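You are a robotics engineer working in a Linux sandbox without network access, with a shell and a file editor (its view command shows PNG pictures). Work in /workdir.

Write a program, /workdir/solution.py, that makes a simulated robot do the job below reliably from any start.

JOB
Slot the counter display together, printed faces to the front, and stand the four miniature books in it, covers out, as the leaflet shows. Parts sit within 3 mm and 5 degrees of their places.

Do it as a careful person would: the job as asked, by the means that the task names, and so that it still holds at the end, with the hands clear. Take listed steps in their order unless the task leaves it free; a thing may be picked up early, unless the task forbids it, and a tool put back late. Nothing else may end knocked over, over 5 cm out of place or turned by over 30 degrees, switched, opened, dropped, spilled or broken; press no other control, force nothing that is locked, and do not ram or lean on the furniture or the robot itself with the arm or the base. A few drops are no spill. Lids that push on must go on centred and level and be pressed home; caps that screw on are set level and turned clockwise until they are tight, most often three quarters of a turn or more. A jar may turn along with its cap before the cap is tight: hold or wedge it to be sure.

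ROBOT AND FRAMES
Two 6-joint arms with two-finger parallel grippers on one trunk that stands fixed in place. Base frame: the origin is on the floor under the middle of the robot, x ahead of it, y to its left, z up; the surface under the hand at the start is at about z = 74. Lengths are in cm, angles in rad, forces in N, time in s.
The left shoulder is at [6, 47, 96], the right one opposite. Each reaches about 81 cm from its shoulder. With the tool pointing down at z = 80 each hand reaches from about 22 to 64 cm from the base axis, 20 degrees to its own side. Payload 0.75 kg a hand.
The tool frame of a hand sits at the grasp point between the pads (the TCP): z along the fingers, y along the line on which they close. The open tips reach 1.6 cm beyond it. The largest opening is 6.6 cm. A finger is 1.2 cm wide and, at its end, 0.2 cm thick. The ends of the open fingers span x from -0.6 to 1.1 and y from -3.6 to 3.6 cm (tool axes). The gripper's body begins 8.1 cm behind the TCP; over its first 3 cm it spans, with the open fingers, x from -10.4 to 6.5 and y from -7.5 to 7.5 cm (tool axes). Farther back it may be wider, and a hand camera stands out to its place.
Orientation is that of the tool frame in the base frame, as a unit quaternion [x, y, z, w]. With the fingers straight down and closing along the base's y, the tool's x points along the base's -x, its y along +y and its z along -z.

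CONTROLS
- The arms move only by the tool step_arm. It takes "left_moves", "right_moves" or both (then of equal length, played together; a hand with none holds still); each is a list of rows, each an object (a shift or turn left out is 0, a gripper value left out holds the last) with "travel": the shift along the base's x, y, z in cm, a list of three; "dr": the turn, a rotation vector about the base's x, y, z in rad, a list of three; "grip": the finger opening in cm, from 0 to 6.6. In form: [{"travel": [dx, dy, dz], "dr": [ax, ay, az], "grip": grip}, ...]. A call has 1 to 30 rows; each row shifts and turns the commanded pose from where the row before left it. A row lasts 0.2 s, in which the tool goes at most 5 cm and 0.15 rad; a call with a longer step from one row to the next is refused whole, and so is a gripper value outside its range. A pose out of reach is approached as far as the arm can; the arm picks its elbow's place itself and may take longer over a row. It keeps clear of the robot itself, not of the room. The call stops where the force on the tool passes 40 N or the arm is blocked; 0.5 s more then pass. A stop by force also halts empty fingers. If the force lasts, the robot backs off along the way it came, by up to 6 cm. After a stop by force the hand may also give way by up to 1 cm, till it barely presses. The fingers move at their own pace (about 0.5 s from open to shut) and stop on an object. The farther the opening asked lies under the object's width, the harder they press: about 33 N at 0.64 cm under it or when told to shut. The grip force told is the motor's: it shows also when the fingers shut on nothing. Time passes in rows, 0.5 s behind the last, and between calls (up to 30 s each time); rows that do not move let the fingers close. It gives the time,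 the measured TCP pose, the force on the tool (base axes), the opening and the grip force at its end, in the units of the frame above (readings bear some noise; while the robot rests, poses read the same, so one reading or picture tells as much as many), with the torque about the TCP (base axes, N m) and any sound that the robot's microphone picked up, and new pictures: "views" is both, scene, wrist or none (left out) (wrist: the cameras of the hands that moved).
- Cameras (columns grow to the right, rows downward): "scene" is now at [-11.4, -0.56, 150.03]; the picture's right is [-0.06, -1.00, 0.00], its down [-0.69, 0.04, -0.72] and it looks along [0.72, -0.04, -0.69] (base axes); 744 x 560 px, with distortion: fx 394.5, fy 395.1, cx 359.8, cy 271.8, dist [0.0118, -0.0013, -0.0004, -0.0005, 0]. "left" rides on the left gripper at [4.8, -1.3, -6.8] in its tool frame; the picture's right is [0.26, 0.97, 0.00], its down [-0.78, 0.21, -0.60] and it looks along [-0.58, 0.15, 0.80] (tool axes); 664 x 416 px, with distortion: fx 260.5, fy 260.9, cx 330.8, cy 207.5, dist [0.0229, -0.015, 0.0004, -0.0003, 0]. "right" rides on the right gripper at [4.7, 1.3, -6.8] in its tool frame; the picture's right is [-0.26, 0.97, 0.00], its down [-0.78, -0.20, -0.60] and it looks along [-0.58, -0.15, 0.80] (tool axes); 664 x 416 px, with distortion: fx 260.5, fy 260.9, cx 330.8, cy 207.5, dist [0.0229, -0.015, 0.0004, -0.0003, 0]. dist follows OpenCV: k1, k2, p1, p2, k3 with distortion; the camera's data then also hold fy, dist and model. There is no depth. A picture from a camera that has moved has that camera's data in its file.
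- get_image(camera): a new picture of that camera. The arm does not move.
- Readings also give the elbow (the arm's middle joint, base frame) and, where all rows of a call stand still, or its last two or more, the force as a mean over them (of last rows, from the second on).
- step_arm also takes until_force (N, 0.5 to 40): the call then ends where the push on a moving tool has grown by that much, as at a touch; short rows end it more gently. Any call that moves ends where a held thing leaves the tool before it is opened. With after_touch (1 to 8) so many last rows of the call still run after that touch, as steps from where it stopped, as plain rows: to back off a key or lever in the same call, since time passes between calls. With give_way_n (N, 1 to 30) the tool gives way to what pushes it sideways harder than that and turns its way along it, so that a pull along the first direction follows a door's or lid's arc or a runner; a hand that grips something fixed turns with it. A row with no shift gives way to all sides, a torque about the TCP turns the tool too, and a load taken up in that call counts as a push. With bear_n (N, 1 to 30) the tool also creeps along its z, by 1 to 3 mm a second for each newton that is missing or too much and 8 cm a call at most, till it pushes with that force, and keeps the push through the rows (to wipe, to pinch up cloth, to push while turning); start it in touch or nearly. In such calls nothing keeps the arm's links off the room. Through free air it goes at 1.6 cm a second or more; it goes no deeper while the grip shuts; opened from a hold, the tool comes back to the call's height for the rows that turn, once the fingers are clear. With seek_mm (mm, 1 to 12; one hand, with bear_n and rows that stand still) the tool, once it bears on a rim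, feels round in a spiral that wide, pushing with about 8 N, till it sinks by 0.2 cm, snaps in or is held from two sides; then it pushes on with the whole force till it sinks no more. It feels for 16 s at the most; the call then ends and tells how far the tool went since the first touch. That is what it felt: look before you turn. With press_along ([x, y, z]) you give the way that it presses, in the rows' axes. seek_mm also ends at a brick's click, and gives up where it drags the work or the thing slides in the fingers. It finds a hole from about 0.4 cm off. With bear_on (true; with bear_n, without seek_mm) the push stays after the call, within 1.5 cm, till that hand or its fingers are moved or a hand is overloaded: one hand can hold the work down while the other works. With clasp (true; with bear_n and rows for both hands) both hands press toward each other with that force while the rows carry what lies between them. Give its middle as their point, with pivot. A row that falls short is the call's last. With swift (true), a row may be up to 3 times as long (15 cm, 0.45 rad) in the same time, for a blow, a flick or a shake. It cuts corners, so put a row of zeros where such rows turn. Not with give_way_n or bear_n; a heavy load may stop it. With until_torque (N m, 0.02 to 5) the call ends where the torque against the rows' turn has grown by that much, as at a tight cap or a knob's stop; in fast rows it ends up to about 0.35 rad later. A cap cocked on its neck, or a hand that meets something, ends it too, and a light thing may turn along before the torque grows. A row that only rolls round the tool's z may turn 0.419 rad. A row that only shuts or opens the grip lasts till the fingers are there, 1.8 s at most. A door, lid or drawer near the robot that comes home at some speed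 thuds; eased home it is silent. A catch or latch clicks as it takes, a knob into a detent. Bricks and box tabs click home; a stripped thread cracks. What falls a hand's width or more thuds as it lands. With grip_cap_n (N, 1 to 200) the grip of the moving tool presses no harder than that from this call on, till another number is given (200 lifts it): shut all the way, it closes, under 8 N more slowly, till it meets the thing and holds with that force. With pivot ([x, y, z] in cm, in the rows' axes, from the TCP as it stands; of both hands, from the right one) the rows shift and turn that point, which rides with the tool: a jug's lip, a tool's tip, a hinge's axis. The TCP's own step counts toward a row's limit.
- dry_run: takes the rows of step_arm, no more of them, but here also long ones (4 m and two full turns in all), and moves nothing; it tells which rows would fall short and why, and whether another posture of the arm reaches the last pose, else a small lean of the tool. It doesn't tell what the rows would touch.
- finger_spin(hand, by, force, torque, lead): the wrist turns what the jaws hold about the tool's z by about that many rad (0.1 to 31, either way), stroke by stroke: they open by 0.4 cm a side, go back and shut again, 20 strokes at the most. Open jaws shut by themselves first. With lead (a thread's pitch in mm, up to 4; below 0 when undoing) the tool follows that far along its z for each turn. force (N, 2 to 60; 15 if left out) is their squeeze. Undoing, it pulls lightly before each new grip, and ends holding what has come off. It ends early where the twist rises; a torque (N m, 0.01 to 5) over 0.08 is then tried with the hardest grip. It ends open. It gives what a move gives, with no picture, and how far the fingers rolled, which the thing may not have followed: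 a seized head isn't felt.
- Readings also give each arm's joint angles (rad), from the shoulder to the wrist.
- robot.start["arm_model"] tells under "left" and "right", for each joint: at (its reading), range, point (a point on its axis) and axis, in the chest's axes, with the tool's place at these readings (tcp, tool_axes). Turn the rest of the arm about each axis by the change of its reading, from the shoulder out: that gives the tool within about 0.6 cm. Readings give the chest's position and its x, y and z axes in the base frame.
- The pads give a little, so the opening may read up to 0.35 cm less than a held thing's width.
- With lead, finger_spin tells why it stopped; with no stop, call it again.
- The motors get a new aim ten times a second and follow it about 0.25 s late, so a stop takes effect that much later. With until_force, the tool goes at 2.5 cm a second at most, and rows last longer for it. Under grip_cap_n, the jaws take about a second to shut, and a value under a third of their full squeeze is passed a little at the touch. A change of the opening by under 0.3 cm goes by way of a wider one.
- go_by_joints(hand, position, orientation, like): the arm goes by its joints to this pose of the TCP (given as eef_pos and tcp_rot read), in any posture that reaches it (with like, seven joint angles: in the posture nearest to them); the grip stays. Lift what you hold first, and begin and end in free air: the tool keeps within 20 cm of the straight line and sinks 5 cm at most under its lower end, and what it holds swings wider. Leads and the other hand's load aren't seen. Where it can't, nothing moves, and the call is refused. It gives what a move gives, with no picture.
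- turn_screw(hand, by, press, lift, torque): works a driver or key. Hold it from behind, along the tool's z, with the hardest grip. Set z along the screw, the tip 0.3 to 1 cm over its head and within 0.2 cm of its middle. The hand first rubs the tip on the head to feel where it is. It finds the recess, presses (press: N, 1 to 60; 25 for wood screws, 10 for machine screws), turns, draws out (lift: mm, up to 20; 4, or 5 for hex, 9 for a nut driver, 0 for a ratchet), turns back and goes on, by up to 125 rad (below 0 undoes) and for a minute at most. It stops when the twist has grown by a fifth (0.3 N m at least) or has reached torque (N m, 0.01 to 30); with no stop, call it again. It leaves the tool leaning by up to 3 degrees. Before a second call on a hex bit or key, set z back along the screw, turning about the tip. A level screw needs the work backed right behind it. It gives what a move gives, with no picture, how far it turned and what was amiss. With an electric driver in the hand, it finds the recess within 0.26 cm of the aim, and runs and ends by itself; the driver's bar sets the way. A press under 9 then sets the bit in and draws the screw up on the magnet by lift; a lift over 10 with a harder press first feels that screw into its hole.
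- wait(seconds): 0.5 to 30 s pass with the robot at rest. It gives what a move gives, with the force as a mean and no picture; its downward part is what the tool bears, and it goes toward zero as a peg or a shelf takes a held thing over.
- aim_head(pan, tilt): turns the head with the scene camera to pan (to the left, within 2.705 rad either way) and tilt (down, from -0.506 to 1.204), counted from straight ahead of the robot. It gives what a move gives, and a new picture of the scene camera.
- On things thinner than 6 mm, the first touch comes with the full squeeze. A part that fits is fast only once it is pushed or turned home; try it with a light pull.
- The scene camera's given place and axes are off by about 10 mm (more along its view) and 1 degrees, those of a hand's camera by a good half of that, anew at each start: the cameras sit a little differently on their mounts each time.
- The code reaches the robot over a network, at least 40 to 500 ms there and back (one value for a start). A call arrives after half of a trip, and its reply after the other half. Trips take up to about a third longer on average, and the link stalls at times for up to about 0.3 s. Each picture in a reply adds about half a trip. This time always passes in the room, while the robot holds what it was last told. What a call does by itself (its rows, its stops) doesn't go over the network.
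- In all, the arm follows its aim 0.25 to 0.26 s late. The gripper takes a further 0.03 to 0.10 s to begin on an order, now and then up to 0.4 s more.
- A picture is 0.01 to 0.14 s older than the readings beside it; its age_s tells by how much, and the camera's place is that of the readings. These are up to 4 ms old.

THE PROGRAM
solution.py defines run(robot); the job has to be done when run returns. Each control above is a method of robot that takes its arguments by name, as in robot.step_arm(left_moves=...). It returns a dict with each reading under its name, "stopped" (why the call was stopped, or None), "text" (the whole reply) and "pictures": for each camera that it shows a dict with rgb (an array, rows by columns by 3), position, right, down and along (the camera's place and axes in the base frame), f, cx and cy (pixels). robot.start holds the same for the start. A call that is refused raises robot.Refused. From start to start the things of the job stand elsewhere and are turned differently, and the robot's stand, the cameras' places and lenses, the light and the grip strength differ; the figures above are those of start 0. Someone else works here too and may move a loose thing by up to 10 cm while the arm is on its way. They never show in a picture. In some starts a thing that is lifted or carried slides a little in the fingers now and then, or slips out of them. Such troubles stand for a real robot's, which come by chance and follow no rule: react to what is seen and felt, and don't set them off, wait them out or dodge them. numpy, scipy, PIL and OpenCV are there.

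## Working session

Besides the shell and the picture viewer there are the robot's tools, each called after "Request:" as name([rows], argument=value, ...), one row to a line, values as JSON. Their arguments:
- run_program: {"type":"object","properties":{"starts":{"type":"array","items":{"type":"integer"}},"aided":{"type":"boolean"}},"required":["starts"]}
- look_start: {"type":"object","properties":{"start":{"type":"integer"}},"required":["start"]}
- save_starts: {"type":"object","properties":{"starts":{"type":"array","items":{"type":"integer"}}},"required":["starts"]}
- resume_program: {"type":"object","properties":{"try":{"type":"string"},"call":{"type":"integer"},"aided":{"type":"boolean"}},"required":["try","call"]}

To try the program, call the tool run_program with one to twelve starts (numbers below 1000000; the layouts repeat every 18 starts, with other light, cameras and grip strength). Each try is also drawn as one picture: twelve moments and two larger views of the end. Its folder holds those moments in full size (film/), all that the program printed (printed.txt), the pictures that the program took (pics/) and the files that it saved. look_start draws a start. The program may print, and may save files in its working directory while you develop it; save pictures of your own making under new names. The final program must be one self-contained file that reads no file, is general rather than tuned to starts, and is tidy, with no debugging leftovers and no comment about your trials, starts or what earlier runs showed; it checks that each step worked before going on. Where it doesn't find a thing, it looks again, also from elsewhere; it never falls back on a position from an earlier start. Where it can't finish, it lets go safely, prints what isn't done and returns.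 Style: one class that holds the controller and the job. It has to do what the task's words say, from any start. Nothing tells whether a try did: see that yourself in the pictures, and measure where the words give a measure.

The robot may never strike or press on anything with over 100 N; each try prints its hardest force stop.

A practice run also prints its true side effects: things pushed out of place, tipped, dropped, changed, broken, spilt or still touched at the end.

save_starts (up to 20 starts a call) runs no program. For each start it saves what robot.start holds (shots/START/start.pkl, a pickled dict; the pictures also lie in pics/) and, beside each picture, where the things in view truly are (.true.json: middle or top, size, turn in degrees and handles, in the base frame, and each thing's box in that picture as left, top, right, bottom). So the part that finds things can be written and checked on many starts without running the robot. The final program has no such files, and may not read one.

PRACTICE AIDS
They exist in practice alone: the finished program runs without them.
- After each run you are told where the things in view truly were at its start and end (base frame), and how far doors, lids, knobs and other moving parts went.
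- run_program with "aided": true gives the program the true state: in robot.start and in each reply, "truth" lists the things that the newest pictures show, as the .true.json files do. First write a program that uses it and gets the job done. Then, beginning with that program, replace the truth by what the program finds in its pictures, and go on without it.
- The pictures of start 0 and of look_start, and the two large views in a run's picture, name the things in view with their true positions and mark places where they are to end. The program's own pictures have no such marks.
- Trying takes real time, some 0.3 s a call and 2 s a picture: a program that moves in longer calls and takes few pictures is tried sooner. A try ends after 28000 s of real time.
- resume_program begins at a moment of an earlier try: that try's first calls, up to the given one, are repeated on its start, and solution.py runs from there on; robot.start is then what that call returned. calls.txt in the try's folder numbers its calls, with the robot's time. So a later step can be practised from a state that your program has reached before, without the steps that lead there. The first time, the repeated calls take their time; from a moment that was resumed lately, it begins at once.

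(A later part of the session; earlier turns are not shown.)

View /workdir/tmp/a.png

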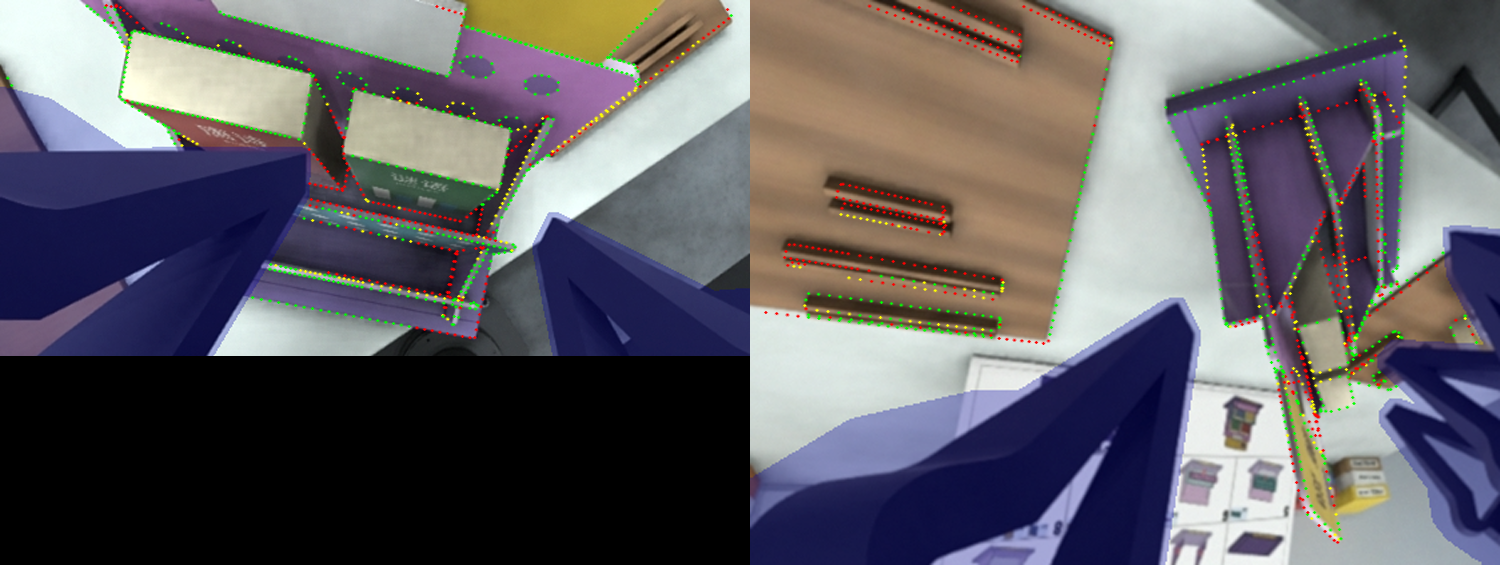

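```bash
cd /workdir && ls && wc -l src/*.py && cat src/a_geom.py src/d_arm.py
```

```text
an1.py
an2.py
an3.py
build.py
d1.py
d2.py
d3.py
d4.py
d5.py
dev.py
e1.py
e2.py
e3.py
e4.py
e5.py
ed.py
explib.py
fingcal.py
fn.sh
geo.py
harness.py
kin.py
lg
lg2
m1.py
m2.py
m3.py
mk.sh
mock.py
pics
rf.py
rf2.py
rp.py
runs
sheet.py
shots
sm
solution.py
src
start0
t1.py
t10.py
t11.py
t12.py
t13.py
t14.py
t15.py
t16.py
t2.py
t3.py
t4.py
t5.py
t6.py
t7.py
t8.py
t9.py
tmp
  257 src/a_geom.py
  190 src/b_vision.py
  144 src/c_fit.py
  129 src/d_arm.py
   96 src/e_search.py
  132 src/f_plan.py
  417 src/g_core.py
   84 src/h_stock.py
  172 src/i_take.py
  156 src/j_fit.py
   56 src/k_books.py
   57 src/l_job.py
    4 src/z_run.py
 1894 total
"""Slots the counter display together and stands the four books in it.

Lengths are in cm.  A pose is a 4 x 4 matrix.  A part's own axes have x to the
right, y to the back and z up, with the origin under the middle of its foot.
"""
from collections import Counter
from contextlib import suppress
from itertools import product
from types import SimpleNamespace as Record

import cv2
import numpy as np
from scipy.sparse.csgraph import dijkstra
from scipy.spatial.transform import Rotation

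TABLE_Z = 74.0
BOARD = 0.8
SPACING = 0.15
DEG = np.pi / 180
HANDS = ("left", "right")
BOOKS = ("red", "green", "yellow", "blue")


# ---------------------------------------------------------------- poses

def shift(x=0.0, y=0.0, z=0.0):
    return twist([x, y, z, 0, 0, 0])


def turn(x=0.0, y=0.0, z=0.0):
    """The pose of a rotation vector that is given in degrees."""
    return twist([0, 0, 0, x * DEG, y * DEG, z * DEG])


def twist(six):
    pose = np.eye(4)
    pose[:3, :3] = cv2.Rodrigues(np.array(six[3:], float))[0]
    pose[:3, 3] = six[:3]
    return pose


def rotvec(matrix):
    return Rotation.from_matrix(matrix[:3, :3]).as_rotvec()


def untwist(pose):
    return np.concatenate([pose[:3, 3], rotvec(pose)])


def inverse(pose):
    back = np.eye(4)
    back[:3, :3] = pose[:3, :3].T
    back[:3, 3] = -pose[:3, 3] @ pose[:3, :3]
    return back


def carry(pose, points):
    return np.asarray(points, float) @ pose[:3, :3].T + pose[:3, 3]


def yaw_of(pose):
    return np.arctan2(pose[1, 0], pose[0, 0]) / DEG


def wrap(degrees):
    return (degrees + 180) % 360 - 180


def spread(x, y, z, about_x, about_y, about_z):
    """Standard deviations of a pose, given in cm and degrees."""
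    return np.array([x, y, z, about_x * DEG, about_y * DEG, about_z * DEG])


# ---------------------------------------------------------------- shapes

# Log brightness (facing up), redness and blueness, relative to the table.
PAINTS = {
    "table": (0.0, 0.0, 0.0), "room": (-0.6, 0.0, 0.0),
    "plinth": (-0.57, 0.16, 0.31), "bevel": (-0.75, 0.16, 0.31), "slot": (-1.3, 0.15, 0.3),
    "violet": (-0.12, 0.25, 0.22), "pink": (0.05, 0.37, 0.17), "teal": (-0.33, -0.54, 0.28),
    "gold": (-0.17, 0.22, -0.95), "wood": (-0.78, 0.25, -0.35), "rim": (0.05, 0.12, 0.08),
    "step": (0.2, 0.04, 0.1), "clip": (-0.05, 0.06, -0.04), "pages": (0.13, 0.07, -0.16),
    "dot": (0.1, 0.05, -0.05), "spot": (-0.25, 0.15, 0.3),
    "red": (-0.82, 0.92, -0.65), "green": (-0.5, -0.38, -0.15),
    "yellow": (-0.25, 0.18, -1.1), "blue": (-0.55, -0.29, 0.55),
}
SHADE = 0.55
LIGHT = 0.35


def tone(paint, up):
    """The colour to expect of a face whose normal has this upward part."""
    return np.array(PAINTS[paint]) - [SHADE * (1 - max(up, -0.3)), 0, 0]


def prism(outline, front, back, paints):
    """An anticlockwise outline in x and z, drawn out from y = front to back.

    paints are those of the front and of the back, and a function that gives
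    the paint of the wall between two points of the outline."""
    outline = [tuple(point) for point in outline]
    sides = list(zip(outline, outline[1:] + outline[:1]))
    faces, edges = [], []
    cuts = sorted({x for x, _ in outline})
    for a, b in zip(cuts, cuts[1:]):
        spans = [np.interp([a, b], *zip(*sorted(side))) for side in sides
                 if min(side)[0] <= a and max(side)[0] >= b]
        low, high = sorted(spans, key=sum)
        strip = [(a, low[0]), (b, low[1]), (b, high[1]), (a, high[0])]
        faces.append(([(x, front, z) for x, z in strip], paints[0]))
        faces.append(([(x, back, z) for x, z in strip[::-1]], paints[1]))
    for p, q in sides:
        wall = [(p[0], front, p[1]), (p[0], back, p[1]), (q[0], back, q[1]), (q[0], front, q[1])]
        faces.append((wall, paints[2](p, q)))
        edges += [(wall[0], wall[3]), (wall[1], wall[2]), (wall[0], wall[1])]
    return faces, edges


def block(xs, ys, zs, paint, front=None, left=None):
    outline = [(xs[0], zs[0]), (xs[1], zs[0]), (xs[1], zs[1]), (xs[0], zs[1])]
    walls = lambda p, q: left if left and p[0] == q[0] == xs[0] else paint
    return prism(outline, *ys, (front or paint, front or paint, walls))


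def card(outline, paint, back=None):
    return prism(outline, -0.15, 0.15, (paint, back or paint, lambda p, q: "rim"))


def solid(pieces, boxes=None, dots=(), dot_paints=None, marks=None):
    """Faces for casting rays, points along the edges for fitting, boxes to keep clear of.

    marks are spots, their normal and two paints: they show the first paint,
    and the spots that lie opposite show the second."""
    quads = np.array([quad for faces, _ in pieces for quad, _ in faces], float)
    normals = np.cross(quads[:, 2] - quads[:, 0], quads[:, 3] - quads[:, 1])
    areas = np.linalg.norm(normals, axis=1) / 2
    points, ways, order, line = [], [], [], []
    for number, (a, b) in enumerate(np.array([e for _, edges in pieces for e in edges], float)):
        length = np.linalg.norm(b - a)
        count = int(max(1, length // SPACING))
        points.append(a + np.outer((np.arange(count) + 0.5) / count, b - a))
        ways.append(np.tile((b - a) / length, (count, 1)))
        order.append(np.arange(count) - count // 2)
        line.append(np.full(count, number))
    printed = sum(map(len, points))
    angles = np.arange(16) * np.pi / 8
    for x, z in dots:
        points.append(np.c_[x + 0.55 * np.cos(angles), np.full(16, -0.151), z + 0.55 * np.sin(angles)])
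        ways.append(np.c_[-np.sin(angles), np.zeros(16), np.cos(angles)])
        order.append(np.arange(16))
        line.append(np.full(16, len(line)))
    points, order = np.vstack(points), np.concatenate(order)
    printed = np.arange(len(points)) >= printed
    low, high = quads.min((0, 1)), quads.max((0, 1))
    return Record(
        quads=quads, normals=normals / (2 * areas[:, None]), areas=areas,
        paints=np.array([PAINTS[paint] for faces, _ in pieces for _, paint in faces]),
        points=points, ways=np.vstack(ways), order=order, line=np.concatenate(line),
        printed=printed, dot_paints=dot_paints, marks=marks, low=low, high=high,
        boxes=np.array(boxes or [(low, high)], float), rim=points[(order % 8 == 0) & ~printed])


def cross_panel(height, slot, paint, rows, dot):
    outline = [(-9, 0)]
    for x in (-7.5, 7.5):
        outline += [(x - 0.33, 0), (x - 0.18, 0.15), (x - 0.18, slot),
                    (x + 0.18, slot), (x + 0.18, 0.15), (x + 0.33, 0)]
    outline += [(9, 0), (9, height - 0.4), (8.6, height), (-8.6, height), (-9, height - 0.4)]
    dots = [(x, height - 1.6 - 3 * row) for x in np.linspace(-6.5, 6.5, 7) for row in range(rows)]
    return solid([card(outline, paint, "violet")], dots=dots, dot_paints=(dot, paint))


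def make_shapes():
    groove = [(-10, 0), (10, 0), (10, 2)]
    for x in (7.5, -7.5):
        groove += [(x + 0.33, 2), (x + 0.18, 1.85), (x + 0.18, 0.6),
                   (x - 0.18, 0.6), (x - 0.18, 1.85), (x - 0.33, 2)]
    groove.append((-10, 2))
    walls = lambda p, q: ("plinth" if {p[1], q[1]} <= {0, 2} else "bevel" if 2 in (p[1], q[1]) else "slot")
    side = [(-5.8, 0), (5.8, 0), (6, 0.2), (6, 15.2), (5.8, 15.4), (4.15, 15.4), (3.98, 15.23),
            (3.98, 9.9), (3.62, 9.9), (3.62, 15.23), (3.45, 15.4), (-0.45, 9.35), (-0.62, 9.18),
            (-0.62, 5.95), (-0.98, 5.95), (-0.98, 9.18), (-1.15, 9.35), (-4.2, 5.0), (-4.37, 4.83),
            (-4.37, 3.2), (-4.73, 3.2), (-4.73, 4.83), (-4.9, 5.0), (-6, 5.0), (-6, 0.2)]
    sign = [(-7.5, 2), (7.5, 2), (7.5, 6.8), (7.15, 7.65), (6.3, 8), (-6.3, 8), (-7.15, 7.65), (-7.5, 6.8)]

    def rails(x, y, long, gap, top, across=True):
        spans = [(-gap / 2 - 0.4, -gap / 2), (gap / 2, gap / 2 + 0.4)]
        if across:
            return [block((x - long, x + long), (y + a, y + b), (BOARD, top), "wood") for a, b in spans]
        return [block((x + a, x + b), (y - long, y + long), (BOARD, top), "wood") for a, b in spans]

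    shapes = {
        "plinth": solid([prism(groove, -6.06, 6.06, ("plinth", "plinth", walls)),
                         block((-10, 10), (-7.3, -6.06), (0, 2), "plinth"),
                         block((-10, 10), (6.06, 7.3), (0, 2), "plinth"),
                         block((-6, 6), (-7.32, -7.3), (0.45, 1.55), "gold")],
                        marks=(corners(np.linspace(-5, 5, 11), [-7.33], [0.85, 1.15]), (0, -1, 0), "gold", "plinth")),
        "step": solid([block((-7.2, 7.2), (-2, 2), (0, 6), "step")]),
        "back": cross_panel(17, 8.5, "pink", 5, "spot"),
        "middle": cross_panel(8.8, 4.55, "teal", 3, "dot"),
        "lip": cross_panel(3.6, 1.8, "pink", 1, "dot"),
        "header": solid([card(sign, "gold", "violet"),
                         block((-3.5, 3.5), (-0.45, -0.18), (0, 2.8), "clip"),
                         block((-3.5, 3.5), (0.18, 0.45), (0, 2.8), "clip")]),
        "side holder": solid([block((-10, 10), (-13.5, 13.5), (0, BOARD), "wood")]
                             + rails(-3.5, 6, 5, 0.38, 2.2, False) + rails(3.5, 6, 5, 0.38, 2.2, False),
                             [((-10, -13.5, 0), (10, 13.5, BOARD)), ((-4.2, 1, 0), (4.2, 11, 2.2))]),
        "cross holder": solid([block((-10, 10), (-15, 15), (0, BOARD), "wood")]
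                              + rails(0, -13, 6, 0.38, 2) + rails(0, 0.5, 2.5, 1.0, 2)
                              + rails(0, 6.8, 6, 0.38, 2) + rails(0, 12.2, 6, 0.38, 2),
                              [((-10, -15, 0), (10, 15, BOARD)), ((-6, -13.7, 0), (6, -12.3, 2)), ((-6, -0.5, 0), (6, 13, 2))]),
    }
    stairs = [((x, -0.15, 0), (6, 0.15, z)) for x, z in
              ((-6, 5), (-4.2, 6.4), (-3.2, 7.9), (-2.2, 9.4), (-0.45, 10.9), (0.5, 12.4), (1.5, 13.9), (2.5, 15.4))]
    shapes["left side"] = shapes["right side"] = solid([card(side, "violet")], stairs)
    for book in BOOKS:
        spine = corners([-2.81], [-0.5, 0, 0.5], np.linspace(1, 7.2, 8))
        shapes[book] = solid([block((-2.8, 2.8), (-1.1, 1.1), (0, 8.2), "pages", book, book)],
                             marks=(spine, (-1, 0, 0), book, "pages"))
    return shapes


def finger_points(gap, sign):
    """The corners of a finger's blade and of its root, in the tool's axes."""
    blade = [(0.78, 0, 1.73), (-0.2, 0, 1.73), (0.78, 0.22, 1.73), (-0.2, 0.22, 1.73),
             (1.64, 0.43, -2.5), (1.64, 2.03, -2.5), (-1.73, 0.43, -2.5), (-1.73, 2.03, -2.5)]
    root = [(x, y, z) for x, z in ((1.7, -2.5), (2.75, -3.5), (2.95, -4.6), (2.7, -6.2), (2.0, -8.1),
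                                   (-1.73, -2.5), (-2.64, -5), (-2.64, -8.1))
            for y in (0.43 - 0.1 * (z + 2.5), 2.2 - 0.25 * max(z + 2.5, -3))]
    return [(np.array(part) + [0, gap / 2, 0]) * [1, sign, 1] for part in (blade, root)]


def finger_shape(gap):
    """The three edges of each finger that its own camera sees in outline."""
    lines = [((0.78, 0, 1.735), (-0.197, 0, 1.735), 0.25, 0.75, 5),
             ((-0.197, 0, 1.735), (-2.638, 0.68, -5), 0.06, 0.8, 20),
             ((0.781, 0.216, 1.735), (1.642, 2.035, -2.5), 0.06, 0.8, 20)]
    points, ways, inner = [], [], []
    for sign in (1, -1):
        for a, b, first, last, count in lines:
            along = np.linspace(first, last, count)[:, None]
            spots = (np.add(a, along * np.subtract(b, a)) + [0, gap / 2, 0]) * [1, sign, 1]
            points.append(spots)
            ways.append(np.tile(np.subtract(b, a) * [1, sign, 1], (count, 1)))
            inner.append(np.c_[np.full(count, 0.2), np.full(count, sign * (gap / 2 + 0.4)), spots[:, 2] - 0.6])
    line = np.concatenate([np.full(len(spots), number) for number, spots in enumerate(points)])
    return np.vstack(points), np.vstack(ways), np.vstack(inner), line


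def corners(xs, ys, zs):
    return np.array([(x, y, z) for x in xs for y in ys for z in zs], float)


HAND_BOXES = np.array([[(-2.4, -7.5, -11.2), (2.4, 7.5, -8.1)],
                       [(-3, -3.5, -22), (3, 3.5, -11)],
                       [(-10.6, -2.3, -15.5), (-3, 2.3, -9.8)],
                       [(2.4, -2.5, -9.0), (6.5, 2.5, -6.5)]])


# ---------------------------------------------------------------- arms

MOTORS = [0, 1, 3, 4, 5, 6]


def forward(arm, angles):
    """The tool's poses, and the poses of the six links, for rows of joint angles."""
    angles = np.atleast_2d(angles)
    pose, links = np.eye(4), []
    for axis, point, angle in zip(arm.axes, arm.points, angles.T):
        step = np.tile(np.eye(4), (len(angle), 1, 1))
        step[:, :3, :3] = Rotation.from_rotvec(np.outer(angle, axis)).as_matrix()
        step[:, :3, 3] = point - step[:, :3, :3] @ point
        pose = pose @ step
        links.append(pose)
    return pose @ arm.tool, links


def make_arm(model, chest):
    """The arm's geometry with all joints at zero."""
    axes = np.array(model["axis"], float)[MOTORS]
    tool = shift(*np.add(model["tcp"], chest))
    tool[:3, :3] = Rotation.from_matrix(np.transpose(model["tool_axes"])).as_matrix()
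    arm = Record(axes=axes / np.linalg.norm(axes, axis=1, keepdims=True), tool=tool,
                 points=np.array(model["point"], float)[MOTORS] + chest)
    tools, links = forward(arm, -np.array(model["at"])[MOTORS])
    return Record(tool=tools[0], limits=np.array(model["range"])[MOTORS],
                  axes=np.array([link[0, :3, :3] @ axis for link, axis in zip(links, arm.axes)]),
                  points=np.array([carry(link[0], point) for link, point in zip(links, arm.points)]))


def backward(arm, poses):
    """Joint angles for poses of the tool, and how far (cm) they are from any limit."""
    poses = np.reshape(poses, (-1, 4, 4))
    shoulder, elbow, wrist = arm.points[[1, 2, 4]]
    ahead = np.append((wrist - shoulder)[:2], 0) / np.hypot(*(wrist - shoulder)[:2])
    left = np.cross([0, 0, 1], ahead)
    upper, fore = (complex(part @ ahead, part[2]) for part in (elbow - shoulder, wrist - elbow))
    to = poses[:, :3] @ np.append(carry(inverse(arm.tool), wrist), 1) - shoulder
    far = np.linalg.norm(to, axis=1)
    bend = -np.arccos(np.clip((far ** 2 - abs(upper) ** 2 - abs(fore) ** 2) / (2 * abs(upper * fore)), -1, 1))
    rise = np.arcsin(to[:, 2] / far) - np.angle(abs(upper) + abs(fore) * np.exp(1j * bend))
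    angles = np.zeros((len(poses), 6))
    angles[:, 0] = np.arctan2(to @ left, to @ ahead) * np.sign(arm.axes[0, 2])
    angles[:, 1] = (np.angle(upper) - rise) * np.sign(arm.axes[1] @ left)
    angles[:, 2] = (np.angle(fore / upper) - bend) * np.sign(arm.axes[2] @ left)
    basis = np.c_[np.cross(arm.axes[4], arm.axes[3]), arm.axes[4], arm.axes[3]]
    rest = basis.T @ forward(arm, angles)[1][2][:, :3, :3].transpose(0, 2, 1) @ poses[:, :3, :3] @ arm.tool[:3, :3].T @ basis
    angles[:, 3] = np.arctan2(rest[:, 1, 2], rest[:, 0, 2])
    angles[:, 4] = np.arccos(np.clip(rest[:, 2, 2], -1, 1))
    angles[:, 5] = np.arctan2(rest[:, 2, 1], -rest[:, 2, 0]) * np.sign(arm.axes[5] @ arm.axes[3])
    low = np.maximum(arm.limits[:, 0], [-9, -9, -9, -1.9, 0.2, -9])
    high = np.minimum(arm.limits[:, 1], [9, 9, 9, 1.9, 9, 9])
    room = 25 * np.minimum(angles - low, high - angles).min(1)
    return angles, np.minimum(room, abs(upper) + abs(fore) - far)


def jacobian(arm, angles):
    """How the tool shifts and turns, in the base's axes, with each joint."""
    tools, links = forward(arm, angles)
    axes = np.array([link[0, :3, :3] @ axis for link, axis in zip(links, arm.axes)])
    points = np.array([carry(link[0], point) for link, point in zip(links, arm.points)])
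    return np.vstack([np.cross(axes, tools[0, :3, 3] - points).T, axes.T])


def friction(arm, angles):
    """For rows of angles, what each joint's aim needs against sag, and half the span in which friction holds it."""
    wrist = forward(arm, angles)[1][2][:, :2] @ np.append(arm.points[4], 1)
    lever = np.outer(np.linalg.norm(wrist - arm.points[1, :2], axis=1), [0, 1, 0, 0, 0, 0])
    return (([0, 0, -9, 0, 2, 0] - 0.41 * lever) / 1000,
            np.maximum([2.5, -2.5, 7, 3, 4, 2.5] + 0.36 * lever, 2.5) / 1000)


def difference(pose, other):
    """The shift and turn, in the base's axes, that take the other pose to this one."""
    return np.concatenate([pose[:3, 3] - other[:3, 3], rotvec(pose[:3, :3] @ other[:3, :3].T)])


def displaced(poses, six):
    """Poses shifted, and turned about their own origins, in the base's axes."""
    poses = np.array(poses)
    poses[..., :3, :3] = twist(six)[:3, :3] @ poses[..., :3, :3]
    poses[..., :3, 3] += six[:3]
    return poses


def line(start, end, pace):
    """Poses along a straight line, its start left out, at most pace (cm) apart."""
    six = difference(end, start)
    count = int(max(np.linalg.norm(six[:3]), 25 * np.linalg.norm(six[3:])) / pace) + 1
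    return np.array([displaced(start, six * (step + 1) / count) for step in range(count)])


def limb_boxes(arm, angles):
    """Boxes, as pose and two corners, around the upper arm and the forearm."""
    links = forward(arm, angles)[1]
    boxes = []
    for link, start, end, thick in ((1, 1, 2, 5.0), (2, 2, 4, 3.5)):
        along = arm.points[end] - arm.points[start]
        length = np.linalg.norm(along)
        pose = shift(*arm.points[start])
        pose[:3, :3] = np.c_[along / length, arm.axes[1], np.cross(along / length, arm.axes[1])]
        boxes.append((links[link][0] @ pose, np.array([-3, -4, -thick]), np.array([length + 2, 4, thick])))
    return boxes


def box_corners(box):
    pose, low, high = box
    return carry(pose, corners(*zip(low, high)))


def box_distance(poses, points, box):
    """For each pose, how far points that ride on it stay outside a box; below zero inside."""
    pose, low, high = box
    local = (inverse(pose)[:3] @ poses).astype(np.float32)
    local[..., 3] -= (low + high) / 2
    spots = local.transpose(1, 0, 2).reshape(-1, 4) @ np.c_[points, np.ones(len(points))].T.astype(np.float32)
    beyond = np.abs(spots.reshape(3, len(poses), -1)) - ((high - low) / 2).astype(np.float32)[:, None, None]
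    deepest = beyond.max(0).min(1)
    beyond = np.maximum(beyond, 0, out=beyond)
    return np.sqrt(np.einsum("ipn,ipn->pn", beyond, beyond).min(1)) + np.minimum(deepest, 0)


def box_skin(low, high, pitch):
    """Points all over the faces of a box."""
    points = corners(*(np.linspace(a, b, int((b - a) / pitch) + 2) for a, b in zip(low, high)))
    return points[np.any(np.isclose(points, low) | np.isclose(points, high), axis=1)]
```

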